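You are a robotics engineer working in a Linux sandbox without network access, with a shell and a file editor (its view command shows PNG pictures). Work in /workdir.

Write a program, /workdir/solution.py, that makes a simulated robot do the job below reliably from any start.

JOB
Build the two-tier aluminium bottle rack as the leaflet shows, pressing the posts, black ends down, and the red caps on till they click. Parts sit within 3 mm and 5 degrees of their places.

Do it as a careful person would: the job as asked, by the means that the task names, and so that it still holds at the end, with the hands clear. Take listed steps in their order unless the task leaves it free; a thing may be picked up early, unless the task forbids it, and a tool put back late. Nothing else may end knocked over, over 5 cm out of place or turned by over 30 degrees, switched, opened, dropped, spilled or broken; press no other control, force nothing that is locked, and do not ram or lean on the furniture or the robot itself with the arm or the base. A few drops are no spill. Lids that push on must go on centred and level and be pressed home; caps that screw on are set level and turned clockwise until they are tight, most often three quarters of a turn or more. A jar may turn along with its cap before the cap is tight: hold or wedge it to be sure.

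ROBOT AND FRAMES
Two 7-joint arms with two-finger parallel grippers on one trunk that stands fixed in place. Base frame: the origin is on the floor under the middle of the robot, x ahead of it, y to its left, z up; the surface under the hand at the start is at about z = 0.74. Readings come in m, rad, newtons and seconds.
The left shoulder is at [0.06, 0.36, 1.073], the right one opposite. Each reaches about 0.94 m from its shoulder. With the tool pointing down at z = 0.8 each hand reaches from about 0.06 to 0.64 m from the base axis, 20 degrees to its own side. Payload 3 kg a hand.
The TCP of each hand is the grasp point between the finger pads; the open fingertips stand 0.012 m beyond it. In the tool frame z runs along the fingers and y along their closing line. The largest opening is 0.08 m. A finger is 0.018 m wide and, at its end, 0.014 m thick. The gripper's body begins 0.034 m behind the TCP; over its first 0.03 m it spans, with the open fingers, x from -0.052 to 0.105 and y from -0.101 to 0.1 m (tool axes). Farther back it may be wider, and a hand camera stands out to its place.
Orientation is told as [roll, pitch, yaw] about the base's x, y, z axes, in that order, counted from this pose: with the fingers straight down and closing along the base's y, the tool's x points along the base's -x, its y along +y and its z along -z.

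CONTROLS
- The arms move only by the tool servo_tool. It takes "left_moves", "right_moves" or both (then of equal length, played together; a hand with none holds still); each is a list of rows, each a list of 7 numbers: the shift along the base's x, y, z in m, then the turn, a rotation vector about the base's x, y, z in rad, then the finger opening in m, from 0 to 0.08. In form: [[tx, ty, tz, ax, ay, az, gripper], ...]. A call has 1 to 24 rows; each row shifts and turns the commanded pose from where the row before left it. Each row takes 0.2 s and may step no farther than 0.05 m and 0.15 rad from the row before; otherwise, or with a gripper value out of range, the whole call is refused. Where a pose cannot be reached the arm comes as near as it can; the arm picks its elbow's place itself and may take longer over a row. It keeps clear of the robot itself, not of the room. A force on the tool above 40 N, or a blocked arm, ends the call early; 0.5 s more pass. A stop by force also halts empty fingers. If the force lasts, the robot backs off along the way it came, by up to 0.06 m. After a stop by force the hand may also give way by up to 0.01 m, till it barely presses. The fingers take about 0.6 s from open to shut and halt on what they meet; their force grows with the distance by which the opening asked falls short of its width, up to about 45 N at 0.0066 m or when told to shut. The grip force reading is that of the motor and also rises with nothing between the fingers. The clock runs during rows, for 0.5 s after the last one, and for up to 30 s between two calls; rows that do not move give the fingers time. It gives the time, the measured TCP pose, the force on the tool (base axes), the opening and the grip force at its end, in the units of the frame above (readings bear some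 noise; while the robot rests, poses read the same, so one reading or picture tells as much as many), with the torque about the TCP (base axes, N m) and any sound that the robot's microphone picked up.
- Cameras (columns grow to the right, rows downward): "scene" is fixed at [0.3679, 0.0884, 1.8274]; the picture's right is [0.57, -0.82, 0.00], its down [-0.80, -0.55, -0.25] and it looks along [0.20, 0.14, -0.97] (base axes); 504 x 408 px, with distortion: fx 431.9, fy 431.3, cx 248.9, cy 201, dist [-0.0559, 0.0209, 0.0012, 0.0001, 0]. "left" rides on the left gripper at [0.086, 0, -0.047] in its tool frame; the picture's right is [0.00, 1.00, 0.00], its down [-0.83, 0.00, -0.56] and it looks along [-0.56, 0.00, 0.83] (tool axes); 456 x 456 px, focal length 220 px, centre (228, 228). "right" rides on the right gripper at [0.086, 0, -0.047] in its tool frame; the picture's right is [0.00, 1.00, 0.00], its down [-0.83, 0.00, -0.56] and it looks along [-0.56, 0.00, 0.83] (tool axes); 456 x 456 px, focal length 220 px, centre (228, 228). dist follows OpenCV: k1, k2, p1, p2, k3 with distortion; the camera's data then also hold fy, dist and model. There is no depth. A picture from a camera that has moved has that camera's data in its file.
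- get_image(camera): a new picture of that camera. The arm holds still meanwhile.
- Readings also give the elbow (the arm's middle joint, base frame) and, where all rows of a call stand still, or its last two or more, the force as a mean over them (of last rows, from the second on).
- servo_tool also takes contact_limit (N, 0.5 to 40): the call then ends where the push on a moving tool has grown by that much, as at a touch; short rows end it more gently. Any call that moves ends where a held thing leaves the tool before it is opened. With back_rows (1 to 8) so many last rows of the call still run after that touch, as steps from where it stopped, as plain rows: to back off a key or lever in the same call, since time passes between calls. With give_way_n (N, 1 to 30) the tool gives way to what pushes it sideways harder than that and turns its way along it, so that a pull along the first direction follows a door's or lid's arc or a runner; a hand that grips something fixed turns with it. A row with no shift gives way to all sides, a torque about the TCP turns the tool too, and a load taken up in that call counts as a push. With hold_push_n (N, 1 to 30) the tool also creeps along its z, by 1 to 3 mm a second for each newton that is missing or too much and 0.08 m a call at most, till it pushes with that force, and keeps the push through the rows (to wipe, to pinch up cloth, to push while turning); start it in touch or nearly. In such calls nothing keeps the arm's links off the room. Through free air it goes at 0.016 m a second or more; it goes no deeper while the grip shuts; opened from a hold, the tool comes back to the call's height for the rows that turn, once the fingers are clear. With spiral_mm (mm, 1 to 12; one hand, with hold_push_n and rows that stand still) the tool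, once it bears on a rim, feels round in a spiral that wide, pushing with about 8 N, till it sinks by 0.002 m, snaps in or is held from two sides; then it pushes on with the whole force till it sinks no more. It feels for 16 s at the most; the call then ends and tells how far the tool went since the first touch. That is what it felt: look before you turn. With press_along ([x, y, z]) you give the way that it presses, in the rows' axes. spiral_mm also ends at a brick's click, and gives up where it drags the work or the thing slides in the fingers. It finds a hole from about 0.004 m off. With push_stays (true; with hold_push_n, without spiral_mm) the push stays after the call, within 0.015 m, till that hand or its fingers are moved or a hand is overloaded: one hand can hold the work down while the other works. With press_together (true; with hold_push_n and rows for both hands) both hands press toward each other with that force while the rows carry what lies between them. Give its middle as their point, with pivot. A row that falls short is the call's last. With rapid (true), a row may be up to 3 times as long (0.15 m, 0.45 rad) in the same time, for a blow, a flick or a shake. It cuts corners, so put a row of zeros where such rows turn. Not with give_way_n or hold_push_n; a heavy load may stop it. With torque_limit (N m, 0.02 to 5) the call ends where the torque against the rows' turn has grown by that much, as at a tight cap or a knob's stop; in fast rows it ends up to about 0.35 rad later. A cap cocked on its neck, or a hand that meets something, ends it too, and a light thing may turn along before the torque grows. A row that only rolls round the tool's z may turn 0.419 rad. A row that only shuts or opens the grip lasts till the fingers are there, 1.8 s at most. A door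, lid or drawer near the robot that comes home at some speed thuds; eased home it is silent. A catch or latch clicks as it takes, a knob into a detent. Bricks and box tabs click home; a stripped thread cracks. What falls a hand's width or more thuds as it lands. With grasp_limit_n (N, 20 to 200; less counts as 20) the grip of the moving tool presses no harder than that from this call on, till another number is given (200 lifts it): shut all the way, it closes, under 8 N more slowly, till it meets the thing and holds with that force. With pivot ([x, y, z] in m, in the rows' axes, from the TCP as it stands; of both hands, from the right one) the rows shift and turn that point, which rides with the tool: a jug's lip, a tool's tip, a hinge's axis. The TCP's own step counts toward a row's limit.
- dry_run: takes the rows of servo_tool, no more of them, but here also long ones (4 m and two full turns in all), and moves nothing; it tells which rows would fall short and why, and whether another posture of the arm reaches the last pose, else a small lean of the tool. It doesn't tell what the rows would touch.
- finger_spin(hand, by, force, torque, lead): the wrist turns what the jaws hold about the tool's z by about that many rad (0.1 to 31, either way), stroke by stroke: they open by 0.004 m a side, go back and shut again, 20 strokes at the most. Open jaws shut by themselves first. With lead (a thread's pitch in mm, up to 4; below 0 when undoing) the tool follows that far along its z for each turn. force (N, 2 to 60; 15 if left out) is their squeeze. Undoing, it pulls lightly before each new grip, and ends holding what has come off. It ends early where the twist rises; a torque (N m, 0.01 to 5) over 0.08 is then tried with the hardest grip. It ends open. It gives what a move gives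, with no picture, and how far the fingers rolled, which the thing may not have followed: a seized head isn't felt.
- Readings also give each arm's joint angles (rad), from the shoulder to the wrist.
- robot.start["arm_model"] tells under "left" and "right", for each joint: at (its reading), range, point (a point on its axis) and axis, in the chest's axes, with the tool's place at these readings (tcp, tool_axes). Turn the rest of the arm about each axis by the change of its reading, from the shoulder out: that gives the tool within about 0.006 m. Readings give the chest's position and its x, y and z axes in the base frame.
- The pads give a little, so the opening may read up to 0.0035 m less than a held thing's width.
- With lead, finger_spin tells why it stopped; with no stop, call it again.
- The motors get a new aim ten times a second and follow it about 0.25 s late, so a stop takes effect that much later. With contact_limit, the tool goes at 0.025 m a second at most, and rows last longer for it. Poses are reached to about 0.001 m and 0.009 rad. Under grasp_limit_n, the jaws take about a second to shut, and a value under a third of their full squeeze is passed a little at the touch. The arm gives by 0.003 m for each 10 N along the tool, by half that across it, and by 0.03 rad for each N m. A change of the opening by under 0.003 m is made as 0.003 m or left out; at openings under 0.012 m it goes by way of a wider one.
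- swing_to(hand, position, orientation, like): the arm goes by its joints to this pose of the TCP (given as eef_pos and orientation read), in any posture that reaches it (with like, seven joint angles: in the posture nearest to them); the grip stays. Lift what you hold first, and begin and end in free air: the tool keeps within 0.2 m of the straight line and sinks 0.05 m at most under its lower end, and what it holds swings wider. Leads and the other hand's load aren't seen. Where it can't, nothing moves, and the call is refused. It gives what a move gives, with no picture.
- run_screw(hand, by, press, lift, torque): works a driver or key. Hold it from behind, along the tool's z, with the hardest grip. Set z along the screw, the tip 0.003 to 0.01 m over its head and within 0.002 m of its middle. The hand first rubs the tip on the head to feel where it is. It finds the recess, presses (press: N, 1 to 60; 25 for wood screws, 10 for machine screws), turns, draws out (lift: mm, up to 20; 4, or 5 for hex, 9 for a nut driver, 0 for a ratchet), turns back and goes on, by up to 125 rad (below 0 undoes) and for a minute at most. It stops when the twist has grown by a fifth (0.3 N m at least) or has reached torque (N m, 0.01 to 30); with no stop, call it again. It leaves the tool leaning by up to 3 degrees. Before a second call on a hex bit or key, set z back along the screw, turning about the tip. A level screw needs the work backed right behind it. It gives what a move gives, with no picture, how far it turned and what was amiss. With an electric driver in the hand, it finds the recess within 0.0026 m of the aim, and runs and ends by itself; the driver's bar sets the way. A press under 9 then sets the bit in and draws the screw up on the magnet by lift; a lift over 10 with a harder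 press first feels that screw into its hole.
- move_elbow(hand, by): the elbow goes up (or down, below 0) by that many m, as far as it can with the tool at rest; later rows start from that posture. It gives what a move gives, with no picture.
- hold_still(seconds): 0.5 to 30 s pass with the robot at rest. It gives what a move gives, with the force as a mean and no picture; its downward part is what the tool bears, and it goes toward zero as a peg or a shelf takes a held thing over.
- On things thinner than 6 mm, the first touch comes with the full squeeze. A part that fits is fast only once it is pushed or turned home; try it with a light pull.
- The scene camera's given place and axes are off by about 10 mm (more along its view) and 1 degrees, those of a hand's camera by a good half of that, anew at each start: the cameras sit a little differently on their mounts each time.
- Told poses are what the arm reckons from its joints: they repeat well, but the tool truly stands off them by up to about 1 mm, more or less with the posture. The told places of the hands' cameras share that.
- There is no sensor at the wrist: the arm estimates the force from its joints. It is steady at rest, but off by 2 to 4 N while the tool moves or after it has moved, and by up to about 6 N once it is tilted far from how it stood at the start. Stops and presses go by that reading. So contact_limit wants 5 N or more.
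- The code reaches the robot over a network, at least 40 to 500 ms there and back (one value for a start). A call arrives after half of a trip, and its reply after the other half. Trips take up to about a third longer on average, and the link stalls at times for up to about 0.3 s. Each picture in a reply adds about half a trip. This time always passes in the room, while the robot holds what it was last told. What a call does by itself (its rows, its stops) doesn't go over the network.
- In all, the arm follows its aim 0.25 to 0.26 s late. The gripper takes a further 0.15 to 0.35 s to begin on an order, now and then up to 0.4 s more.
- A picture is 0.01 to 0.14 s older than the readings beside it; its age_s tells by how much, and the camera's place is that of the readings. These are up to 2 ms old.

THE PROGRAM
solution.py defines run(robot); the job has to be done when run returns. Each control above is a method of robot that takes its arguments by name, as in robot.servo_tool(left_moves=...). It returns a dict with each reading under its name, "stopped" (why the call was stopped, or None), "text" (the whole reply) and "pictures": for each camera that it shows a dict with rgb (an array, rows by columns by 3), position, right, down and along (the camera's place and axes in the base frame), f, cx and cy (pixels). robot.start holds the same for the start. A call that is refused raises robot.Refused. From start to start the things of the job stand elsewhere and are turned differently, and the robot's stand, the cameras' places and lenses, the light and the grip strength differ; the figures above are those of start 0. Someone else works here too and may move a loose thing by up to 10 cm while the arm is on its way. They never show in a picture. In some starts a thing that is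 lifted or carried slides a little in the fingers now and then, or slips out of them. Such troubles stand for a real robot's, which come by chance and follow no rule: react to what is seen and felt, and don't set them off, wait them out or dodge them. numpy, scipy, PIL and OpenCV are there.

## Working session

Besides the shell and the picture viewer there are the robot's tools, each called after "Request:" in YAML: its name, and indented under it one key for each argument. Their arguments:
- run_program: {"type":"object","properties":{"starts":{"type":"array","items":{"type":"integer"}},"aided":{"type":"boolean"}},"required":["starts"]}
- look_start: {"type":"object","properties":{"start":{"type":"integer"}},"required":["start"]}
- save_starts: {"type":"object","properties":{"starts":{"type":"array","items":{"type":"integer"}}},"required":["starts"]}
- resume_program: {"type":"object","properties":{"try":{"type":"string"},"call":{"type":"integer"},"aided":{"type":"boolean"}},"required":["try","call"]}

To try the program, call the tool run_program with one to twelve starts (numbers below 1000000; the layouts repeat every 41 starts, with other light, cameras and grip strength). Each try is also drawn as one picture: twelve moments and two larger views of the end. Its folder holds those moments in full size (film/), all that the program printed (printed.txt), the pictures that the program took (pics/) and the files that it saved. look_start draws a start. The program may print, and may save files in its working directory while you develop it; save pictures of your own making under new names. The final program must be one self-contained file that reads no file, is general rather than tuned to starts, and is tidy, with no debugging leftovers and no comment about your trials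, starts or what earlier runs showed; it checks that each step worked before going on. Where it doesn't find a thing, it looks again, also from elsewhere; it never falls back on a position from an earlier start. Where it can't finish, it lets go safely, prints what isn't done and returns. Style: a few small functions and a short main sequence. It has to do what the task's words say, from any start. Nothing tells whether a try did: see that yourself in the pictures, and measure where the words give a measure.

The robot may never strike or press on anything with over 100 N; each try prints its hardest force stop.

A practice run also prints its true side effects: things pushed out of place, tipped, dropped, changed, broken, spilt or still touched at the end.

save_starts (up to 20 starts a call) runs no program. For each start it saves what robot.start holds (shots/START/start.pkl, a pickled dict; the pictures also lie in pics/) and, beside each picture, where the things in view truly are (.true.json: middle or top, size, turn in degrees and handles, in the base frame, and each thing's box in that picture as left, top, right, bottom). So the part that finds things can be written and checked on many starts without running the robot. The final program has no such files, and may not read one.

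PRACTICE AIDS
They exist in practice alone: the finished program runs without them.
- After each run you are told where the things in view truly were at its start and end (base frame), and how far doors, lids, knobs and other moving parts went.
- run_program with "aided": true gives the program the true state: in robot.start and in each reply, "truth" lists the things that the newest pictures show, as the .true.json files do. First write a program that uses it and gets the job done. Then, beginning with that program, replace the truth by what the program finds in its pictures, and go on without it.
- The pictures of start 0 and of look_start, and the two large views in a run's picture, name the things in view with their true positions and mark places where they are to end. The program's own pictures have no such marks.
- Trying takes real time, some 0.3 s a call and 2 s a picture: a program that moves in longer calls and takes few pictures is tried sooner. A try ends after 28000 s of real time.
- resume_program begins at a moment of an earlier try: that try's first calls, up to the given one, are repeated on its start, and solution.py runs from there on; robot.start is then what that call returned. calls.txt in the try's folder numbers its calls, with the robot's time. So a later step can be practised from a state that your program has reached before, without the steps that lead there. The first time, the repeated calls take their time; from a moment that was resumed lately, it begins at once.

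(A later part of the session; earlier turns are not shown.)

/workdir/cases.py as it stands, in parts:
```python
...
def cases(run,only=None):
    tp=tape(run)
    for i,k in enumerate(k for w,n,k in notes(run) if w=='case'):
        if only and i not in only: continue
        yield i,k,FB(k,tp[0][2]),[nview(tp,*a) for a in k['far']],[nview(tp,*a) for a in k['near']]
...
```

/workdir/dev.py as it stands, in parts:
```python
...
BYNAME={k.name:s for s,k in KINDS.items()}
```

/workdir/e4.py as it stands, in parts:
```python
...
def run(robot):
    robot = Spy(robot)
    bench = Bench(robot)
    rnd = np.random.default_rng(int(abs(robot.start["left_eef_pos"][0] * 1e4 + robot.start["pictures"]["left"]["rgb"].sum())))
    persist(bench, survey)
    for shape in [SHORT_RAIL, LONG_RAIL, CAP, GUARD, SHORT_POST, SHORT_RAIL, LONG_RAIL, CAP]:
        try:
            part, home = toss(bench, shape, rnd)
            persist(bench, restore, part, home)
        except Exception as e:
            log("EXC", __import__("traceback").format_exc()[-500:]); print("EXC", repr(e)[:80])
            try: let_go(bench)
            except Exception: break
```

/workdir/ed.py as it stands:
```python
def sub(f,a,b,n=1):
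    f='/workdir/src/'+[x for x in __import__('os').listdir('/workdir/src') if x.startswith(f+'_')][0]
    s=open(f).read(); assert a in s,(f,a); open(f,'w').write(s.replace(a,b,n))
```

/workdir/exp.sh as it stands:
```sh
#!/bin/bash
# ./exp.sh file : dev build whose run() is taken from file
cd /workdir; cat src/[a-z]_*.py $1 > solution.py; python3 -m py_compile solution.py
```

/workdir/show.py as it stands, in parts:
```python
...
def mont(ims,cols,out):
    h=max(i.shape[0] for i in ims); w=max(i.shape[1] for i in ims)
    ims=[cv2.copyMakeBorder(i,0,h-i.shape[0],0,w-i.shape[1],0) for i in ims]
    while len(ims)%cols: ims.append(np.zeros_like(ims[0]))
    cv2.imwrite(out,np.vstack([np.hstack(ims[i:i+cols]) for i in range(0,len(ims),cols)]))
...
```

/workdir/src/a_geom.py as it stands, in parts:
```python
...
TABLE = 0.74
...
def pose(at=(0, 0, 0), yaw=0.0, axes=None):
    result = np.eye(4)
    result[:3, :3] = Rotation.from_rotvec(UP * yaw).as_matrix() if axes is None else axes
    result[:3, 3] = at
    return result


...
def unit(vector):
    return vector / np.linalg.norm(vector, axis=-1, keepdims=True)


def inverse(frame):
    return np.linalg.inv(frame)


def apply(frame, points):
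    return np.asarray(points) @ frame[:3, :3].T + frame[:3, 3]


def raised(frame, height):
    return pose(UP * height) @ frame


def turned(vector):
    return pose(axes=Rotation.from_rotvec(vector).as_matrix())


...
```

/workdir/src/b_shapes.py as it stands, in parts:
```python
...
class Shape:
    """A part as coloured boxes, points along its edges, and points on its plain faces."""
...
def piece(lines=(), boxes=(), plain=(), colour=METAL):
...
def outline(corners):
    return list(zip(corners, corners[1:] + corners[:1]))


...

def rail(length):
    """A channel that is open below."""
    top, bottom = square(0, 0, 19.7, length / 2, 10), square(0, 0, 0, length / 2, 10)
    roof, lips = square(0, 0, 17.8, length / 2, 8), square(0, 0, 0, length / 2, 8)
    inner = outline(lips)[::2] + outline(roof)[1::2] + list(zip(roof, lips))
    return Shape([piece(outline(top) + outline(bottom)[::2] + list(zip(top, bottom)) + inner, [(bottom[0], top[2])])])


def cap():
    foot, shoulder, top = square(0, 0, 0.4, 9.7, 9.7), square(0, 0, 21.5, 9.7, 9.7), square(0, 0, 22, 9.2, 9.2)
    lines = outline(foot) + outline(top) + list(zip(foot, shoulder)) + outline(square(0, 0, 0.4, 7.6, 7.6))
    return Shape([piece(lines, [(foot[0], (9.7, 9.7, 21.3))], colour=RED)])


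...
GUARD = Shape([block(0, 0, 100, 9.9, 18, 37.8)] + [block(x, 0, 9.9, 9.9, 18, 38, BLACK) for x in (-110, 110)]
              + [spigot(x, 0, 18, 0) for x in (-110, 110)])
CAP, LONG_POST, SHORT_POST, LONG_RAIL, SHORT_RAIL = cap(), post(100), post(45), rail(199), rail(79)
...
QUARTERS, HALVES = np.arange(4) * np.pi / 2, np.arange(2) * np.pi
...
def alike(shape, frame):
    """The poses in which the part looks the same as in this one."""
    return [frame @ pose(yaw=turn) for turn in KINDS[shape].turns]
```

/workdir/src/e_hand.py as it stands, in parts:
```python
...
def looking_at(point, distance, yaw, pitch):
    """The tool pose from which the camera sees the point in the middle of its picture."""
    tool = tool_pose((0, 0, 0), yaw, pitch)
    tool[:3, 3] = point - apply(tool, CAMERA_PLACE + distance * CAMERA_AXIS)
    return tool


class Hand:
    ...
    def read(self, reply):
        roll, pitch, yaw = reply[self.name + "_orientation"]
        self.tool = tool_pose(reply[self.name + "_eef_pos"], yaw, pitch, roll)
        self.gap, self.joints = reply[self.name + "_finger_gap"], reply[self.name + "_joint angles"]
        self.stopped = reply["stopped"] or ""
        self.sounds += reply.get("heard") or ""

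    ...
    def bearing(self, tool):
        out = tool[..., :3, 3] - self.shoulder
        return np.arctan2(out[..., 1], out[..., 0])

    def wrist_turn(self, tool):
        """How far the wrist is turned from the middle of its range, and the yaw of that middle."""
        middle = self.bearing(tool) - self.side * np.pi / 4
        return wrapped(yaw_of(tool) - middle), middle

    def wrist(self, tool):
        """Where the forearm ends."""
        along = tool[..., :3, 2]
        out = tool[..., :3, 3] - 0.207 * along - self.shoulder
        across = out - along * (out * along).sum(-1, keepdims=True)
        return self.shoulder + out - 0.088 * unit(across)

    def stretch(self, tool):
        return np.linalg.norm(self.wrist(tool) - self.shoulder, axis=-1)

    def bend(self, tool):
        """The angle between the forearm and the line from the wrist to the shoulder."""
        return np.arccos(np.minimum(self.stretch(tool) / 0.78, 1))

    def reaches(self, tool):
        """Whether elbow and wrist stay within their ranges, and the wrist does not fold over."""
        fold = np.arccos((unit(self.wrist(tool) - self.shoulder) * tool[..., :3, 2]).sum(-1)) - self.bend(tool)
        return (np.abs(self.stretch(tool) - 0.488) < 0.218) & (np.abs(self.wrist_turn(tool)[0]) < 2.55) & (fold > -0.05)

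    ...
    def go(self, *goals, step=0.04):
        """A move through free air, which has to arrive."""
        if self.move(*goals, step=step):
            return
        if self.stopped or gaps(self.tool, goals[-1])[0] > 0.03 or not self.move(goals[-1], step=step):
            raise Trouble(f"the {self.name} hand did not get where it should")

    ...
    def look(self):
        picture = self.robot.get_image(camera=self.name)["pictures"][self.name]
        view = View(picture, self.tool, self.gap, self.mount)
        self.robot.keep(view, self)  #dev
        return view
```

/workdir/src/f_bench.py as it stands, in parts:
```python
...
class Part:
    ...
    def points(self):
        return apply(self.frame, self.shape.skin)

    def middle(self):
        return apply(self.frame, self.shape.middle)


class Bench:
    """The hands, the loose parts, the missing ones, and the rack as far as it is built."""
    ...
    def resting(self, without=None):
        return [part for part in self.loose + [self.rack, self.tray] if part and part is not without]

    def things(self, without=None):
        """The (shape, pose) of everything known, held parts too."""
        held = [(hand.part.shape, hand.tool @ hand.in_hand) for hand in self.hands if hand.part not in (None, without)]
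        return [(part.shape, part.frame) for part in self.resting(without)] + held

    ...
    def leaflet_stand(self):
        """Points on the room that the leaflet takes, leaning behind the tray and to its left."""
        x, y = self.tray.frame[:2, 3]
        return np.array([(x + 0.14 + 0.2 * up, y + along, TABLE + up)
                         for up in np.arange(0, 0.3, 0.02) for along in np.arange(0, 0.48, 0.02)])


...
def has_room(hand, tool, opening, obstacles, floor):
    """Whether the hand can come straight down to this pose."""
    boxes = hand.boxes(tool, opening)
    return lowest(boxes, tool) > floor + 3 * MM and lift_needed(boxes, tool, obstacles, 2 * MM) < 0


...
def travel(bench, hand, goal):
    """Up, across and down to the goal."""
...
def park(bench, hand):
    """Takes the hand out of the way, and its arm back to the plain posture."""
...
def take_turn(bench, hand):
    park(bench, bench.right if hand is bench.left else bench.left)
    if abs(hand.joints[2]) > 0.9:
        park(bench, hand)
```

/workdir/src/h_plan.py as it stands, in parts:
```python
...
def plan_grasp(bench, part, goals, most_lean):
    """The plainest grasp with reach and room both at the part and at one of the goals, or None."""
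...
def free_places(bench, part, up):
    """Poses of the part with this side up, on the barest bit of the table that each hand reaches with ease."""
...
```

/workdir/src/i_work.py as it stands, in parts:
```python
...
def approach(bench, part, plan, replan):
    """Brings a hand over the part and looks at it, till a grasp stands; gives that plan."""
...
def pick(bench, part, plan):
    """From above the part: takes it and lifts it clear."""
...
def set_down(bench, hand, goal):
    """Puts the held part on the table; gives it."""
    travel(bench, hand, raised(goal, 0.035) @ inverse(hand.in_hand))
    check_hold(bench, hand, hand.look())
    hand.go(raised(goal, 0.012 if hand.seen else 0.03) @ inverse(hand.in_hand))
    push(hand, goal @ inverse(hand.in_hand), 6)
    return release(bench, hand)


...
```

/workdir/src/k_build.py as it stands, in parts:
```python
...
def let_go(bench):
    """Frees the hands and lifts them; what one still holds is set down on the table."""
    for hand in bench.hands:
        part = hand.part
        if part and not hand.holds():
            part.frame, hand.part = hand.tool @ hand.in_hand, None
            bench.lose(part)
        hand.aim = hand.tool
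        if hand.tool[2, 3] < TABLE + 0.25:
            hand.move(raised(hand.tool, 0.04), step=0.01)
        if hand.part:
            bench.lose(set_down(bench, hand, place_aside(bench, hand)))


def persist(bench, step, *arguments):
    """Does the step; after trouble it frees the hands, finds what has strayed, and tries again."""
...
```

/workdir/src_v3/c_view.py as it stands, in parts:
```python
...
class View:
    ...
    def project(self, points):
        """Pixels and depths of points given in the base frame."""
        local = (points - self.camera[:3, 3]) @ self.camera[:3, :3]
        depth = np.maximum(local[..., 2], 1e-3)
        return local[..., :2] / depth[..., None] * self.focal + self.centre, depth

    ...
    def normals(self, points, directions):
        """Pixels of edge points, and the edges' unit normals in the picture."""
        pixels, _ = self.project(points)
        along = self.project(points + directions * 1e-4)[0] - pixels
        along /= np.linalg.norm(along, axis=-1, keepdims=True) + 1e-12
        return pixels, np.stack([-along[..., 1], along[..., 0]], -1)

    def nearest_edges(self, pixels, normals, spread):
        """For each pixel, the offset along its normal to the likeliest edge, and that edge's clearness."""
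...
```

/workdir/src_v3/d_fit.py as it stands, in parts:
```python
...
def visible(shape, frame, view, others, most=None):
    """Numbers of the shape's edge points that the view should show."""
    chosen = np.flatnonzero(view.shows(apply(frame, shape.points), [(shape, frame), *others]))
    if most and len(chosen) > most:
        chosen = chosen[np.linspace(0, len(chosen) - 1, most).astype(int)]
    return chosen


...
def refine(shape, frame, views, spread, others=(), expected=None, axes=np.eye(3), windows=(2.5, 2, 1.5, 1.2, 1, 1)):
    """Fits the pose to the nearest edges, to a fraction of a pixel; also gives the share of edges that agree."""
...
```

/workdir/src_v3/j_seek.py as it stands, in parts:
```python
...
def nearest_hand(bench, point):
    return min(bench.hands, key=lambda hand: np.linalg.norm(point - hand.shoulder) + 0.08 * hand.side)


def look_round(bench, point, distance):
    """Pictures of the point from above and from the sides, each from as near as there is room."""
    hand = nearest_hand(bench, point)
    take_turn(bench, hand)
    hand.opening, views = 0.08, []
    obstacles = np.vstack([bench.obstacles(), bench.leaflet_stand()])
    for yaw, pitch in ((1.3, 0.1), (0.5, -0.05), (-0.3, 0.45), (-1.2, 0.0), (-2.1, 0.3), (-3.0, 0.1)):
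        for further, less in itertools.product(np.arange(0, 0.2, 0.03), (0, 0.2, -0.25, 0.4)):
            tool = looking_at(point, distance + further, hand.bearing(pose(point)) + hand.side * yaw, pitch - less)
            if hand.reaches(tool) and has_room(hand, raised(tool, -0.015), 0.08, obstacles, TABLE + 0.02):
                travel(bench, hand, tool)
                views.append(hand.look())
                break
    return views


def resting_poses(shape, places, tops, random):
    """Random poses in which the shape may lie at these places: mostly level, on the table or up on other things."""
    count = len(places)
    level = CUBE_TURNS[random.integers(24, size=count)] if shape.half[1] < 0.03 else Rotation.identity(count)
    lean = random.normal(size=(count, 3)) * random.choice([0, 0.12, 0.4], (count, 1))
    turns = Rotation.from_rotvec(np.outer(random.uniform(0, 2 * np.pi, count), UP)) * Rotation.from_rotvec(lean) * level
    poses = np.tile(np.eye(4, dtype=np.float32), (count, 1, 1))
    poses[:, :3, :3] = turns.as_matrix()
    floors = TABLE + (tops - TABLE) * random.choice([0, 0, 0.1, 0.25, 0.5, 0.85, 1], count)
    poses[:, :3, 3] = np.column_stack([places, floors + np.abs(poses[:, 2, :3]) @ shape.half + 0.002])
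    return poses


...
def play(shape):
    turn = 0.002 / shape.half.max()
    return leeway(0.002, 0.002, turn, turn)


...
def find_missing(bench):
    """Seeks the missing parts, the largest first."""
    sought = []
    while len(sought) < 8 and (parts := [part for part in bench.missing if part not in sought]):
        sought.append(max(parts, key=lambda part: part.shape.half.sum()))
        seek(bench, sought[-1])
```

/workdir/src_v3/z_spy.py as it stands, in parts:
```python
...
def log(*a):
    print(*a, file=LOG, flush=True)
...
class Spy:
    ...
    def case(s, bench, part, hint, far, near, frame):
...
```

```bash
cd /workdir && python3 - <<'E'
from ed import sub
sub('e','''fold = np.arccos((unit(self.wrist(tool) - self.shoulder) * tool[..., :3, 2]).sum(-1)) - self.bend(tool)
        return (np.abs(self.stretch(tool) - 0.488) < 0.218) & (np.abs(self.wrist_turn(tool)[0]) < 2.55) & (fold > -0.05)''',
'''unfolded = (unit(self.wrist(tool) - self.shoulder) * tool[..., :3, 2]).sum(-1) < np.cos(self.bend(tool) - 0.05)
        return unfolded & (np.abs(self.stretch(tool) - 0.488) < 0.218) & (np.abs(self.wrist_turn(tool)[0]) < 2.55)''')
sub('i','''    hand.go(raised(goal, 0.012 if hand.seen else 0.03) @ inverse(hand.in_hand))
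''','''    hand.go(raised(goal, 0.03) @ inverse(hand.in_hand))
''')
E
cat > e5.py <<'E'

def report(bench, part, tag):
    t = bench.robot.get_image(camera="scene").get("truth") or []
    m = part.middle(); w = part.name.split()
    c = min((x for x in t if w[0] in x["name"] and w[-1] in x["name"]), key=lambda x: np.linalg.norm(x["centre"] - m), default=None)
    log("REPORT", tag, np.round(m, 3), c and (c["centre"], c["yaw"], c["tilt"]))

def move_it(bench, part, goals, lean):
    plan = plan_grasp(bench, part, goals, lean)
    plan = approach(bench, part, plan, lambda: plan_grasp(bench, part, goals, lean))
    pick(bench, part, plan)
    set_down(bench, plan.hand, plan.goal).strayed = True
    part.tried = []
    report(bench, part, "set down")

def run(robot):
    robot = Spy(robot)
    bench = Bench(robot)
    persist(bench, survey)
    for shape in (LONG_RAIL, GUARD):
        part = [p for p in bench.loose if p.shape is shape][-1]
        home = part.frame
        try:
            move_it(bench, part, free_places(bench, part, Z), 1.0)
            for up in (X, Y, X, -Z, -X, Z):
                move_it(bench, part, free_places(bench, part, up), 1.0)
                if abs(up[0]): park(bench, bench.left); park(bench, bench.right); report(bench, part, "parked")
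            move_it(bench, part, alike(shape, home), 0.55)
        except Exception as e:
            log("EXC", __import__("traceback").format_exc()[-300:]); print("EXC", repr(e)[:80])
            try: let_go(bench); find_missing(bench)
            except Exception: break
E
./exp.sh e5.py
```

```text
(no output)
```

Request:
run_program:
  starts: [21]
  aided: true

```text
start 21: the program ran to its end; ended at 496 s after 305 calls; force stops 0; side effects: none; picture: runs/020_start21/film.png
truly, at the start (base frame, m): rack base frame middle [0.632, 0.194, 0.765], turned 15.0 degrees; rack shelf middle [0.519, 0.461, 0.771], turned -50.0 degrees; rack shelf middle [0.729, 0.445, 0.773], turned -90.0 degrees; corner joint middle [0.662, -0.08, 0.775], turned -92.0 degrees; corner joint middle [0.66, -0.142, 0.775], turned -92.0 degrees; corner joint middle [0.658, -0.204, 0.775], turned -92.0 degrees; corner joint middle [0.656, -0.265, 0.775], turned -92.0 degrees; long rail middle [0.56, -0.146, 0.754], turned -92.0 degrees; short rail middle [0.609, -0.088, 0.754], turned -92.0 degrees; long rail middle [0.513, -0.144, 0.754], turned -92.0 degrees; short rail middle [0.605, -0.208, 0.754], turned -92.0 degrees; back guard rail middle [0.706, -0.173, 0.763], turned -92.0 degrees; long post middle [0.762, -0.063, 0.794], turned -92.0 degrees; long post middle [0.761, -0.108, 0.794], turned -92.0 degrees; long post middle [0.759, -0.153, 0.794], turned -92.0 degrees; long post middle [0.757, -0.198, 0.794], turned -92.0 degrees
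truly, at the end (base frame, m): rack base frame middle [0.632, 0.194, 0.765], turned 15.0 degrees; rack shelf middle [0.519, 0.461, 0.771], turned -50.0 degrees; rack shelf middle [0.729, 0.445, 0.773], turned -90.0 degrees; corner joint middle [0.661, -0.079, 0.775], turned -92.0 degrees; corner joint middle [0.659, -0.141, 0.775], turned -92.0 degrees; corner joint middle [0.656, -0.203, 0.775], turned -92.0 degrees; corner joint middle [0.654, -0.265, 0.775], turned -92.0 degrees; long rail middle [0.559, -0.146, 0.754], turned -92.0 degrees; short rail middle [0.608, -0.087, 0.754], turned -92.0 degrees; long rail middle [0.512, -0.144, 0.754], turned 88.0 degrees; short rail middle [0.603, -0.207, 0.754], turned -92.0 degrees; back guard rail middle [0.368, 0.086, 0.759], turned -150.0 degrees; long post middle [0.761, -0.063, 0.794], turned -92.0 degrees; long post middle [0.759, -0.108, 0.794], turned -92.0 degrees; long post middle [0.757, -0.153, 0.794], turned -92.0 degrees; long post middle [0.756, -0.198, 0.794], turned -92.0 degrees
EXC AttributeError("'NoneType' object has no attribute 'hand'")
```

```bash
cd /workdir && grep '^PICK\|^REPORT\|^EXC\|leant\|^hold\|^LEFT\|^DRY.*short' runs/020_start21/log.txt | sed 's/  */ /g; s/\[ /[/g; s/ yaw [-0-9.]* tilt [0-9.]* \[0. 0. 0.\]//' | cut -c1-150
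```

```text
PICK long rail right [25. 0. 22.] 0.034 leans 0.0 0.0 goal [370. 87.4 740. ] yaw 180.0 tilt 0.0
hold 0.74 [-0.2 0.3 0.1 0.9 -1.9 -1.8]
hold 0.69 [1.7 -0.3 -0.1 0.6 0.1 -1. ]
LEFT TO GO [0.6 -0. 0.4 2.8 -0.3 -3.2]
REPORT set down [0.371 0.087 0.75 ] ([0.37, 0.086, 0.75], 180.0, 0)
PICK long rail right [31.8 0. 19.9] 0.034 leans 0.6 0.97 goal [360.2 87.4 839.5] yaw 180.0 tilt 90.0
hold 0.0 [0. 0. 0. 0. 0. 0.]
hold 0.0 [0. 0. 0. 0. 0. 0.]
LEFT TO GO [0.1 0.1 0.5 -0.1 2.8 -0.1]
REPORT set down [0.37 0.087 0.84 ] ([0.371, 0.088, 0.839], 180.0, 90)
REPORT parked [0.37 0.087 0.84 ] ([0.371, 0.088, 0.839], 180.0, 90)
PICK long rail left [31.5 10.1 10. ] 0.034 leans 1.0 0.57 goal [374.9 78.8 750. ] yaw -150.0 tilt 90.0
hold 0.82 [-0.3 -0.8 0. -2.9 0.2 -1.2]
hold 0.65 [-0.2 0.4 0. 0.6 1.9 1.6]
LEFT TO GO [0.7 -0.7 0.1 1.4 1.1 0.6]
REPORT set down [0.371 0.087 0.75 ] ([0.37, 0.087, 0.75], -149.0, 90)
PICK long rail left [31.8 9.9 10. ] 0.034 leans 0.6 0.97 goal [370. 77.5 839.5] yaw -90.0 tilt 90.0
hold 0.58 [-0.5 0.2 0.1 -0.8 -4.7 2.1]
hold 0.75 [-0.9 -0.1 0.1 -1.9 4.4 2.2]
LEFT TO GO [-0.2 -0.8 -0.8 -1.2 -0.1 1.1]
REPORT set down [0.37 0.087 0.839] ([0.369, 0.087, 0.839], -89.0, 90)
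REPORT parked [0.37 0.087 0.839] ([0.369, 0.087, 0.839], -89.0, 90)
PICK long rail left [31.5 0. -0.1] 0.034 leans 1.0 0.57 goal [370. 87.4 759.7] yaw 30.0 tilt 0.0
hold 0.74 [0.5 0.4 0.1 2.2 -8.4 -1.1]
hold 0.62 [0.4 0.6 -0.1 1.1 4.5 1.4]
LEFT TO GO [0.3 -0.6 0.3 -0. -5.3 3.3]
REPORT set down [0.37 0.087 0.75 ] ([0.37, 0.086, 0.75], -150.0, 180)
PICK long rail right [25. 0. 1.5] 0.034 leans 0.6 0.97 goal [360.2 87.4 839.5] yaw -0.0 tilt 90.0
hold 0.8 [0.2 0.6 -0. 0.7 -0.7 -1.7]
hold 0.79 [1.1 -0.1 -0.3 -0.1 18.4 0.5]
LEFT TO GO [-0.3 0.6 -0.1 -1.1 -1.1 2. ]
REPORT set down [0.37 0.088 0.839] ([0.369, 0.087, 0.839], 0.0, 90)
REPORT parked [0.37 0.088 0.839] ([0.369, 0.087, 0.839], 0.0, 90)
PICK long rail right [-31.5 0. 20.1] 0.034 leans 1.0 0.57 goal [370. 87.4 740. ] yaw -0.0 tilt 0.0
hold 0.0 [0. 0. 0. 0. 0. 0.]
hold 0.0 [0. 0. 0. 0. 0. 0.]
LEFT TO GO [0.5 0.3 0.4 4. -3. -0.2]
REPORT set down [0.371 0.088 0.75 ] ([0.37, 0.087, 0.75], 0.0, 0)
PICK long rail right [-25. 0. 22.] 0.034 leans 0.01 0.0 goal [513.2 -143.5 744.4] yaw 87.9 tilt 0.1
hold 0.58 [0.3 0.8 -0.2 -0.4 5.5 8.7]
hold 0.62 [-1.3 0. -1.6 1. 2.6 -1.9]
LEFT TO GO [0.6 0.6 -0.1 2.2 -1.7 6.2]
REPORT set down [0.514 -0.143 0.754] ([0.512, -0.144, 0.754], 88.0, 0)
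PICK guard rail right [111. 0. 34.5] 0.034 leans 0.0 0.0 goal [370. 87.4 740. ] yaw 180.0 tilt 0.0
hold 0.69 [-0. 0.6 0.1 1.1 7.5 4.6]
hold 0.82 [0.2 0.2 0. -0.9 3. 0.4]
LEFT TO GO [-0.3 0.9 0.7 3.6 0. 0.9]
REPORT set down [0.37 0.088 0.76 ] ([0.369, 0.088, 0.759], -180.0, 0)
PICK guard rail right [60. 0. 37.5] 0.034 leans 0.7 0.87 goal [351. 87.4 859.9] yaw 180.0 tilt 90.0
hold 0.39 [-0. 0.7 -5.6 0.5 -53.1 2.3]
hold 0.38 [1.3 1.1 -0.3 2.1 21.3 1.6]
LEFT TO GO [-0.3 0.6 -0.2 -2.3 -4.1 1.4]
REPORT set down [0.37 0.088 0.86 ] ([0.37, 0.088, 0.86], -180.0, 90)
REPORT parked [0.37 0.088 0.86 ] ([0.37, 0.088, 0.86], -180.0, 90)
PICK guard rail left [116.5 10.1 19. ] 0.052 leans 1.0 0.57 goal [379.5 70.9 749.9] yaw -150.0 tilt 90.0
hold 0.71 [-0.1 0.1 -0. 1.3 -24.6 -0.8]
hold 0.75 [-0.5 -0.3 -0.3 1. -3.6 1.4]
LEFT TO GO [0.3 0.3 0.2 3.2 -5.4 -1.5]
REPORT set down [0.37 0.087 0.751] ([0.368, 0.087, 0.75], -150.0, 90)
PICK guard rail left [110. 12. 19.] 0.052 leans 0.61 0.97 goal [370. 68.4 859.9] yaw -90.0 tilt 90.0
hold 0.64 [0. -0. -1.5 0.7 -46.8 -0.4]
hold 0.7 [-0.2 0.1 0.1 -2.1 0.1 3.3]
LEFT TO GO [0.9 0.4 -1.1 1.1 0.3 -1.1]
REPORT set down [0.371 0.088 0.859] ([0.357, 0.089, 0.86], -180.0, 90)
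REPORT parked [0.371 0.088 0.859] ([0.36, 0.089, 0.86], -134.0, 90)
PICK guard rail left [94.5 0. 18.9] 0.034 leans 1.0 0.57 goal [370. 87.4 778. ] yaw 30.0 tilt 0.0
PICK guard rail left [94.5 0. 18.9] 0.034 leans 1.0 0.57 goal [370. 87.4 778. ] yaw 30.0 tilt 0.0
hold 0.68 [0.3 0.5 0. -0.6 -3.4 1.7]
hold 0.71 [-0.2 0.1 -0.2 0.9 8.9 -1.1]
LEFT TO GO [0. 0.1 -0. -1.9 0. -2.6]
REPORT set down [0.37 0.087 0.759] ([0.368, 0.086, 0.759], -150.0, 180)
EXC proach(bench, part, plan, lambda: plan_grasp(bench, part, goals, lean))
```

```bash
cd /workdir && python3 - <<'E'
from ed import sub
sub('f','''        return np.concatenate([np.zeros((0, 3))] + [part.points() for part in self.resting(without)])
''','''        """Points on what is known, and on the room that missing parts took on the table."""
        unsure = [part for part in self.missing if part is not without and part.points()[:, 2].min() < TABLE + 0.015]
        return np.concatenate([np.zeros((0, 3))] + [part.points() for part in self.resting(without) + unsure])
''')
sub('i','''        if not plan.hand.seen or np.abs(plan.goal[2, :3]).max() < 0.99:''','''        if np.abs(plan.goal[2, :3]).max() < 0.99:''')
E
cat > e6.py <<'E'

def move_it(bench, part, goals, lean):
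    plan = plan_grasp(bench, part, goals, lean)
    plan = approach(bench, part, plan, lambda: plan_grasp(bench, part, goals, lean))
    pick(bench, part, plan)
    set_down(bench, plan.hand, plan.goal).strayed = True
    part.tried = []

def shoot(bench, part):
    views = look_round(bench, part.middle(), 0.12 + part.shape.half.max())
    bench.robot.case(bench, part, part.middle(), [], views, part.frame)

def run(robot):
    robot = Spy(robot)
    bench = Bench(robot)
    persist(bench, survey)
    shape = (SHORT_RAIL, LONG_RAIL)[int(robot.start["left_eef_pos"][0] * 1e4) % 2]
    for s in (SHORT_RAIL, LONG_RAIL):
        shoot(bench, [p for p in bench.loose if p.shape is s][-1])
    part = [p for p in bench.loose if p.shape is shape][-1]
    try:
        for up in (Z, X, Y, X, -Z, X, -Y):
            move_it(bench, part, free_places(bench, part, up), 1.0)
            if not up[0]: shoot(bench, part)
    except Exception as e:
        log("EXC", __import__("traceback").format_exc()[-300:]); print("EXC", repr(e)[:80])
E
./exp.sh e6.py
```

```text
(no output)
```

Request:
run_program:
  starts: [22,23,25,27]
  aided: true

```text
start 22: the program ran to its end; ended at 454 s after 268 calls; force stops 0; side effects: none; picture: runs/021_start22/film.png
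truly, at the start (base frame, m): rack base frame middle [0.596, 0.315, 0.765], turned 178.0 degrees; rack shelf middle [0.55, 0.656, 0.773], turned 112.0 degrees; rack shelf middle [0.737, 0.627, 0.773], turned -92.0 degrees; corner joint middle [0.67, 0.079, 0.775], turned -92.0 degrees; corner joint middle [0.667, 0.017, 0.775], turned -92.0 degrees; corner joint middle [0.665, -0.045, 0.775], turned -92.0 degrees; corner joint middle [0.663, -0.107, 0.775], turned -92.0 degrees; long rail middle [0.567, 0.012, 0.754], turned -92.0 degrees; short rail middle [0.616, 0.07, 0.754], turned -92.0 degrees; long rail middle [0.52, 0.014, 0.754], turned -92.0 degrees; short rail middle [0.612, -0.049, 0.754], turned -92.0 degrees; back guard rail middle [0.713, -0.015, 0.763], turned -92.0 degrees; long post middle [0.769, 0.095, 0.794], turned -92.0 degrees; long post middle [0.768, 0.051, 0.794], turned -92.0 degrees; long post middle [0.766, 0.006, 0.794], turned -92.0 degrees; long post middle [0.764, -0.039, 0.794], turned -92.0 degrees
truly, at the end (base frame, m): rack base frame middle [0.596, 0.315, 0.765], turned 178.0 degrees; rack shelf middle [0.55, 0.656, 0.773], turned 112.0 degrees; rack shelf middle [0.737, 0.627, 0.773], turned -92.0 degrees; corner joint middle [0.67, 0.079, 0.775], turned -92.0 degrees; corner joint middle [0.667, 0.017, 0.775], turned -92.0 degrees; corner joint middle [0.665, -0.045, 0.775], turned -92.0 degrees; corner joint middle [0.663, -0.107, 0.775], turned -92.0 degrees; long rail middle [0.567, 0.012, 0.754], turned -92.0 degrees; short rail middle [0.616, 0.07, 0.754], turned -92.0 degrees; long rail middle [0.369, -0.055, 0.75], turned 180.0 degrees; short rail middle [0.612, -0.049, 0.754], turned -92.0 degrees; back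 guard rail middle [0.713, -0.015, 0.763], turned -92.0 degrees; long post middle [0.769, 0.095, 0.794], turned -92.0 degrees; long post middle [0.768, 0.051, 0.794], turned -92.0 degrees; long post middle [0.766, 0.006, 0.794], turned -92.0 degrees; long post middle [0.764, -0.039, 0.794], turned -92.0 degrees

start 23: the program ran to its end; ended at 475 s after 313 calls; force stops 0; side effects: none; picture: runs/021_start23/film.png
truly, at the start (base frame, m): rack base frame middle [0.554, 0.187, 0.765], turned 82.0 degrees; rack shelf middle [0.503, 0.563, 0.767], turned -98.0 degrees; rack shelf middle [0.729, 0.551, 0.773], turned 99.0 degrees; corner joint middle [0.664, -0.025, 0.775], turned -83.0 degrees; corner joint middle [0.671, -0.086, 0.775], turned -83.0 degrees; corner joint middle [0.679, -0.148, 0.775], turned -83.0 degrees; corner joint middle [0.687, -0.209, 0.775], turned -83.0 degrees; long rail middle [0.573, -0.107, 0.754], turned -83.0 degrees; short rail middle [0.612, -0.041, 0.754], turned -83.0 degrees; long rail middle [0.527, -0.112, 0.754], turned -83.0 degrees; short rail middle [0.627, -0.16, 0.754], turned -83.0 degrees; back guard rail middle [0.722, -0.11, 0.763], turned -83.0 degrees; long post middle [0.759, 0.008, 0.794], turned -83.0 degrees; long post middle [0.765, -0.037, 0.794], turned -83.0 degrees; long post middle [0.771, -0.081, 0.794], turned -83.0 degrees; long post middle [0.776, -0.126, 0.794], turned -83.0 degrees
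truly, at the end (base frame, m): rack base frame middle [0.554, 0.187, 0.765], turned 82.0 degrees; rack shelf middle [0.503, 0.563, 0.767], turned -98.0 degrees; rack shelf middle [0.729, 0.551, 0.773], turned 99.0 degrees; corner joint middle [0.664, -0.025, 0.775], turned -83.0 degrees; corner joint middle [0.671, -0.086, 0.775], turned -83.0 degrees; corner joint middle [0.679, -0.148, 0.775], turned -83.0 degrees; corner joint middle [0.687, -0.209, 0.775], turned -83.0 degrees; long rail middle [0.573, -0.107, 0.754], turned -83.0 degrees; short rail middle [0.612, -0.041, 0.754], turned -83.0 degrees; long rail middle [0.527, -0.112, 0.754], turned -83.0 degrees; short rail middle [0.37, -0.211, 0.75], turned 0.0 degrees; back guard rail middle [0.722, -0.11, 0.763], turned -83.0 degrees; long post middle [0.759, 0.008, 0.794], turned -83.0 degrees; long post middle [0.765, -0.037, 0.794], turned -83.0 degrees; long post middle [0.771, -0.081, 0.794], turned -83.0 degrees; long post middle [0.776, -0.126, 0.794], turned -83.0 degrees

start 25: the program ran to its end; ended at 571 s after 307 calls; force stops 0; side effects: none; picture: runs/021_start25/film.png
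truly, at the start (base frame, m): rack base frame middle [0.7, 0.201, 0.765], turned 166.0 degrees; rack shelf middle [0.627, 0.539, 0.773], turned 89.0 degrees; rack shelf middle [0.779, 0.557, 0.773], turned 85.0 degrees; corner joint middle [0.712, 0.02, 0.775], turned -85.0 degrees; corner joint middle [0.717, -0.042, 0.775], turned -85.0 degrees; corner joint middle [0.722, -0.103, 0.775], turned -85.0 degrees; corner joint middle [0.727, -0.165, 0.775], turned -85.0 degrees; long rail middle [0.618, -0.058, 0.754], turned -85.0 degrees; short rail middle [0.66, 0.006, 0.754], turned -85.0 degrees; long rail middle [0.571, -0.062, 0.754], turned -85.0 degrees; short rail middle [0.669, -0.114, 0.754], turned -85.0 degrees; back guard rail middle [0.766, -0.068, 0.763], turned -85.0 degrees; long post middle [0.809, 0.049, 0.794], turned -85.0 degrees; long post middle [0.812, 0.004, 0.794], turned -85.0 degrees; long post middle [0.816, -0.041, 0.794], turned -85.0 degrees; long post middle [0.82, -0.086, 0.794], turned -85.0 degrees
truly, at the end (base frame, m): rack base frame middle [0.7, 0.201, 0.765], turned 166.0 degrees; rack shelf middle [0.627, 0.539, 0.773], turned 89.0 degrees; rack shelf middle [0.779, 0.557, 0.773], turned 85.0 degrees; corner joint middle [0.712, 0.02, 0.775], turned -85.0 degrees; corner joint middle [0.717, -0.042, 0.775], turned -85.0 degrees; corner joint middle [0.722, -0.103, 0.775], turned -85.0 degrees; corner joint middle [0.727, -0.165, 0.775], turned -85.0 degrees; long rail middle [0.618, -0.058, 0.754], turned -85.0 degrees; short rail middle [0.66, 0.006, 0.754], turned -85.0 degrees; long rail middle [0.571, -0.062, 0.754], turned -85.0 degrees; short rail middle [0.369, -0.068, 0.75], turned 180.0 degrees; back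 guard rail middle [0.766, -0.068, 0.763], turned -85.0 degrees; long post middle [0.809, 0.049, 0.794], turned -85.0 degrees; long post middle [0.812, 0.004, 0.794], turned -85.0 degrees; long post middle [0.816, -0.041, 0.794], turned -85.0 degrees; long post middle [0.82, -0.086, 0.794], turned -85.0 degrees

start 27: the program ran to its end; ended at 543 s after 324 calls; force stops 0; side effects: none; picture: runs/021_start27/film.png
truly, at the start (base frame, m): rack base frame middle [0.582, 0.127, 0.765], turned -137.0 degrees; rack shelf middle [0.491, 0.392, 0.767], turned 21.0 degrees; rack shelf middle [0.747, 0.4, 0.773], turned 85.0 degrees; corner joint middle [0.659, -0.081, 0.775], turned -86.0 degrees; corner joint middle [0.664, -0.143, 0.775], turned -86.0 degrees; corner joint middle [0.668, -0.205, 0.775], turned -86.0 degrees; corner joint middle [0.673, -0.267, 0.775], turned -86.0 degrees; long rail middle [0.564, -0.158, 0.754], turned -86.0 degrees; short rail middle [0.607, -0.095, 0.754], turned -86.0 degrees; long rail middle [0.518, -0.162, 0.754], turned -86.0 degrees; short rail middle [0.616, -0.215, 0.754], turned -86.0 degrees; back guard rail middle [0.713, -0.169, 0.763], turned -86.0 degrees; long post middle [0.756, -0.053, 0.794], turned -86.0 degrees; long post middle [0.759, -0.098, 0.794], turned -86.0 degrees; long post middle [0.763, -0.143, 0.794], turned -86.0 degrees; long post middle [0.766, -0.188, 0.794], turned -86.0 degrees
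truly, at the end (base frame, m): rack base frame middle [0.582, 0.127, 0.765], turned -137.0 degrees; rack shelf middle [0.491, 0.392, 0.767], turned 21.0 degrees; rack shelf middle [0.747, 0.4, 0.773], turned 85.0 degrees; corner joint middle [0.659, -0.081, 0.775], turned -86.0 degrees; corner joint middle [0.664, -0.143, 0.775], turned -86.0 degrees; corner joint middle [0.668, -0.205, 0.775], turned -86.0 degrees; corner joint middle [0.673, -0.267, 0.775], turned -86.0 degrees; long rail middle [0.564, -0.158, 0.754], turned -86.0 degrees; short rail middle [0.607, -0.095, 0.754], turned -86.0 degrees; long rail middle [0.518, -0.162, 0.754], turned -86.0 degrees; short rail middle [0.37, -0.009, 0.75], turned -150.0 degrees; back guard rail middle [0.713, -0.169, 0.763], turned -86.0 degrees; long post middle [0.756, -0.053, 0.794], turned -86.0 degrees; long post middle [0.759, -0.098, 0.794], turned -86.0 degrees; long post middle [0.763, -0.143, 0.794], turned -86.0 degrees; long post middle [0.766, -0.188, 0.794], turned -86.0 degrees
```

```bash
cd /workdir && python3 - <<'E'
from cases import *
ims=[]
for run,ii in (('021_start25',(2,3,4)),('021_start22',(2,3))):
  for i,k,b,far,near in cases(run,ii):
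    sh=BYNAME[k['kind']]; print(run,i,np.round(k['found'][2,:3]),k['truth'] and k['truth']['tilt'],len(near))
    for v in near[:6]:
        big=sh is LONG_RAIL
        im=cv2.resize(np.clip(255*(v.rgb[:,:,::-1]/255),0,255).astype(np.uint8),None,fx=1 if big else 1.5,fy=1 if big else 1.5)
        c=(v.project(apply(k['found'],sh.middle))[0]*(1 if big else 1.5)).astype(int); h=105
        ims.append(cv2.copyMakeBorder(im,h,h,h,h,0)[c[1]:c[1]+2*h,c[0]:c[0]+2*h][::-1,::-1].copy())
    while len(ims)%6: ims.append(np.zeros_like(ims[0]))
mont(ims,6,'m.jpg')
E
```

```text
021_start25 2 [-0.  0.  1.] 0 6
021_start25 3 [0. 1. 0.] 90 6
021_start25 4 [-0.  0. -1.] None 6
021_start22 2 [-0.  0.  1.] 0 6
021_start22 3 [-0.  1.  0.] 90 6
```

View /workdir/m.jpg

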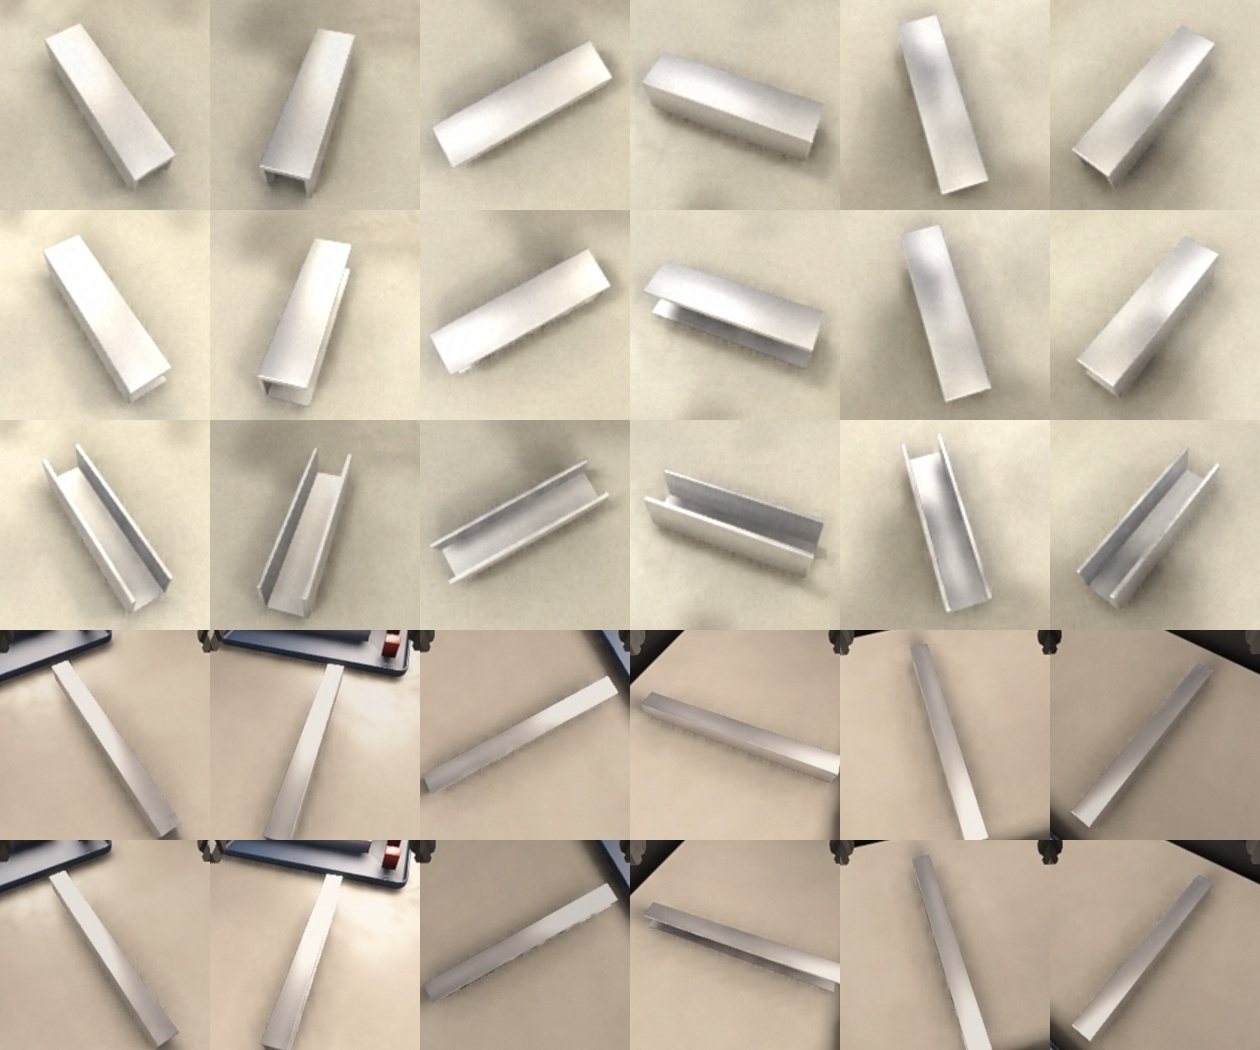

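```bash
cd /workdir && python3 - <<'E'
from ed import sub
import re
s=open('src/b_shapes.py').read()
a=s.index('def rail(length):'); b=s.index('def cap():')
sub('b',s[a:b],'''def rail(length):
    """A channel that is open below."""
    profile = [(-10, 0), (-10, 19.7), (10, 19.7), (10, 0), (8, 0), (8, 17.7), (-8, 17.7), (-8, 0)]
    near, far = ([(x, y, z) for y, z in profile] for x in (-length / 2, length / 2))
    plates = [((-length / 2, y, z), (length / 2, y + width, 19.7)) for y, z, width in ((-10, 0, 2), (8, 0, 2), (-10, 17.7, 20))]
    return Shape([piece(outline(near) + outline(far) + list(zip(near, far)), plates)])


''')
E
cat > t22.py <<'E'
from cases import *
import os
def data():
    for run in ('021_start22','021_start23','021_start25','021_start27'):
        for i,k,b,far,near in cases(run): yield run,i,k,b,near,k['found']
    for run,i,fix in (('018_start16',0,1),('017_start5',7,0),('019_start21',0,0),('019_start21',1,0),('019_start21',2,0),('019_start21',3,0),('019_start21',4,1)):
        _,k,b,far,near=next(c for c in cases(run) if c[0]==i); F=k['found']; sh=BYNAME[k['kind']]
        if fix: F=max((F@pose(sh.middle)@turned(X*q)@pose(-sh.middle) for q in QUARTERS),key=lambda F:F[2,2])
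        yield run,i,k,b,near,F
def agree(shape,frame,views,others,sig):
    out=[]
    for view in views:
        ch=visible(shape,frame,view,others)
        if len(ch)<10: continue
        P=apply(frame,shape.points[ch]); px,n=view.normals(P,shape.directions[ch]@frame[:3,:3].T)
        off,clear=view.nearest_edges(px,n,1); out.append(np.c_[ch,clear*np.exp(-0.5*(off/sig)**2)])
    return np.vstack(out)
if __name__=='__main__':
  for run,i,k,b,near,F in data():
    sh=BYNAME[k['kind']]; others=b.things()
    F=refine(sh,F,near,2*play(sh),others)[1]; res=[]
    for q in QUARTERS:
        G=F@pose(sh.middle)@turned(X*q)@pose(-sh.middle)
        G=refine(sh,G,near,play(sh),others,windows=(1.5,1,1))[1]
        a=agree(sh,G,near,others,0.9); end=np.abs(sh.directions[a[:,0].astype(int),0])<0.5
        res.append([(a[:,1]-.35).sum(),(a[:,1]-.55).sum(),(a[end,1]-.35).sum(),(a[end,1]-.55).sum()])
    res=np.array(res); print(run[4:],i,k['kind'][:5],np.round(F[2,:3]).astype(int),np.round(res[0]-res[1:].max(0)).astype(int))
E
python3 t22.py
```

```text
start22 0 short [0 0 1] [-26  -5  19  15]
start22 1 long  [0 0 1] [-113  -49   15   11]
start22 2 long  [0 0 1] [-140  -56    8    7]
start22 3 long  [0 1 0] [106  66  14  19]
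start22 4 long  [ 0  0 -1] [412 275  88  67]
start22 5 long  [ 0 -1  0] [-1 39  7  9]
start23 0 short [0 0 1] [-23   1  18  14]
start23 1 long  [0 0 1] [-118  -64   13   10]
start23 2 short [0 0 1] [-13   4  -8  -9]
start23 3 short [0 1 0] [37 36  5  8]
start23 4 short [ 0  0 -1] [127  45  40  20]
start23 5 short [ 0 -1  0] [13 20 15 20]
start25 0 short [0 0 1] [-30 -10  12  10]
start25 1 long  [0 0 1] [-123  -60   18   15]
start25 2 short [0 0 1] [-21   4  17  11]
start25 3 short [0 1 0] [45 35 15 18]
start25 4 short [ 0  0 -1] [214 141  85  65]
start25 5 short [ 0 -1  0] [20 26 12 14]
start27 0 short [0 0 1] [-25  -1  20  17]
start27 1 long  [0 0 1] [-114  -60   16   14]
start27 2 short [0 0 1] [-19   2  -8  -9]
start27 3 short [0 1 0] [28 29 15 20]
start27 4 short [ 0  0 -1] [161  90  43  28]
start27 5 short [ 0 -1  0] [21 18  5 10]
start16 0 short [0 0 1] [-31  -9   7   4]
start5 7 long  [ 0  0 -1] [430 275  70  54]
start21 0 short [ 0  0 -1] [181  96  74  51]
start21 1 long  [ 0 -1  0] [  0 -20 -22 -20]
start21 2 long  [ 0  0 -1] [395 236  84  60]
start21 3 long  [ 0 -1  0] [141  86 -13  -7]
start21 4 long  [0 0 1] [-134  -60    4    1]
```

```bash
cd /workdir && python3 - <<'E'
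from ed import sub
sub('b','''outline(near) + outline(far) + list(zip(near, far)), plates)])''','''outline(near) + outline(far) + [(near[i], far[i]) for i in (0, 1, 2, 3, 5, 6)], plates)])''')
s=open('src/j_seek.py').read()
a=s.index('def look_round'); b=s.index('def resting_poses')
sub('j',s[a:b],'''def look_from(bench, hand, point, distance, ways):
    """Pictures of the point along these ways (yaw, pitch), each from as near as there is room."""
    take_turn(bench, hand)
    hand.opening, views = 0.08, []
    obstacles = np.vstack([bench.obstacles(), bench.leaflet_stand()])
    for yaw, pitch in ways:
        for further, less in itertools.product(np.arange(0, 0.2, 0.03), (0, 0.2, -0.25, 0.4)):
            tool = looking_at(point, distance + further, yaw, pitch - less)
            if hand.reaches(tool) and has_room(hand, raised(tool, -0.015), 0.08, obstacles, TABLE + 0.02):
                travel(bench, hand, tool)
                views.append(hand.look())
                break
    return views


def look_round(bench, point, distance):
    """Pictures of the point from above and from the sides."""
    hand = nearest_hand(bench, point)
    ways = [(hand.bearing(pose(point)) + hand.side * yaw, pitch)
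            for yaw, pitch in ((1.3, 0.1), (0.5, -0.05), (-0.3, 0.45), (-1.2, 0.0), (-2.1, 0.3), (-3.0, 0.1))]
    return look_from(bench, hand, point, distance, ways)


def look_into(bench, part):
    """Pictures into both ends of a rail, which show where it is open."""
    hand, views = nearest_hand(bench, part.middle()), []
    for way in (X, -X):
        x, y, _ = part.frame[:3, :3] @ way
        end = apply(part.frame, part.shape.middle - way * part.shape.half)
        views += look_from(bench, hand, end, 0.11, [(np.arctan2(y, x), -0.25)])
    return views


''')
E
python3 t22.py | awk '{printf "%s;  ", $0} NR%2==0{print ""}' | sed 's/  */ /g'; echo
python3 - <<'E'
s=open('/workdir/e6.py').read()
s=s.replace("    bench.robot.case(","    views += look_into(bench, part)\n    bench.robot.case(")
open('/workdir/e6.py','w').write(s)
E
./exp.sh e6.py
```

```text
start22 0 short [0 0 1] [33 29 18 13]; start22 1 long [0 0 1] [55 51 15 11]; 
start22 2 long [0 0 1] [ -9 -10 9 8]; start22 3 long [0 1 0] [13 18 13 18]; 
start22 4 long [ 0 0 -1] [247 160 89 69]; start22 5 long [ 0 -1 0] [16 12 5 7]; 
start23 0 short [0 0 1] [22 18 19 14]; start23 1 long [0 0 1] [33 31 14 11]; 
start23 2 short [0 0 1] [-2 1 -7 -8]; start23 3 short [0 1 0] [14 13 6 9]; 
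start23 4 short [ 0 0 -1] [61 9 36 14]; start23 5 short [ 0 -1 0] [30 34 19 23]; 
start25 0 short [0 0 1] [16 14 11 9]; start25 1 long [0 0 1] [45 42 18 14]; 
start25 2 short [0 0 1] [ 2 -3 17 12]; start25 3 short [0 1 0] [19 21 14 18]; 
start25 4 short [ 0 0 -1] [113 62 84 63]; start25 5 short [ 0 -1 0] [21 18 12 14]; 
start27 0 short [0 0 1] [18 16 19 17]; start27 1 long [0 0 1] [35 33 16 14]; 
start27 2 short [0 0 1] [ -9 -10 -7 -8]; start27 3 short [0 1 0] [17 24 12 19]; 
start27 4 short [ 0 0 -1] [86 40 43 26]; start27 5 short [ 0 -1 0] [ 9 13 6 11]; 
start16 0 short [0 0 1] [27 24 7 4]; start5 7 long [ 0 0 -1] [237 156 70 54]; 
start21 0 short [ 0 0 -1] [125 68 75 53]; start21 1 long [ 0 -1 0] [-21 -19 -23 -20]; 
start21 2 long [ 0 0 -1] [219 115 85 59]; start21 3 long [ 0 -1 0] [-11 -5 -11 -5]; 
start21 4 long [0 0 1] [-20 -23 3 0]; 
```

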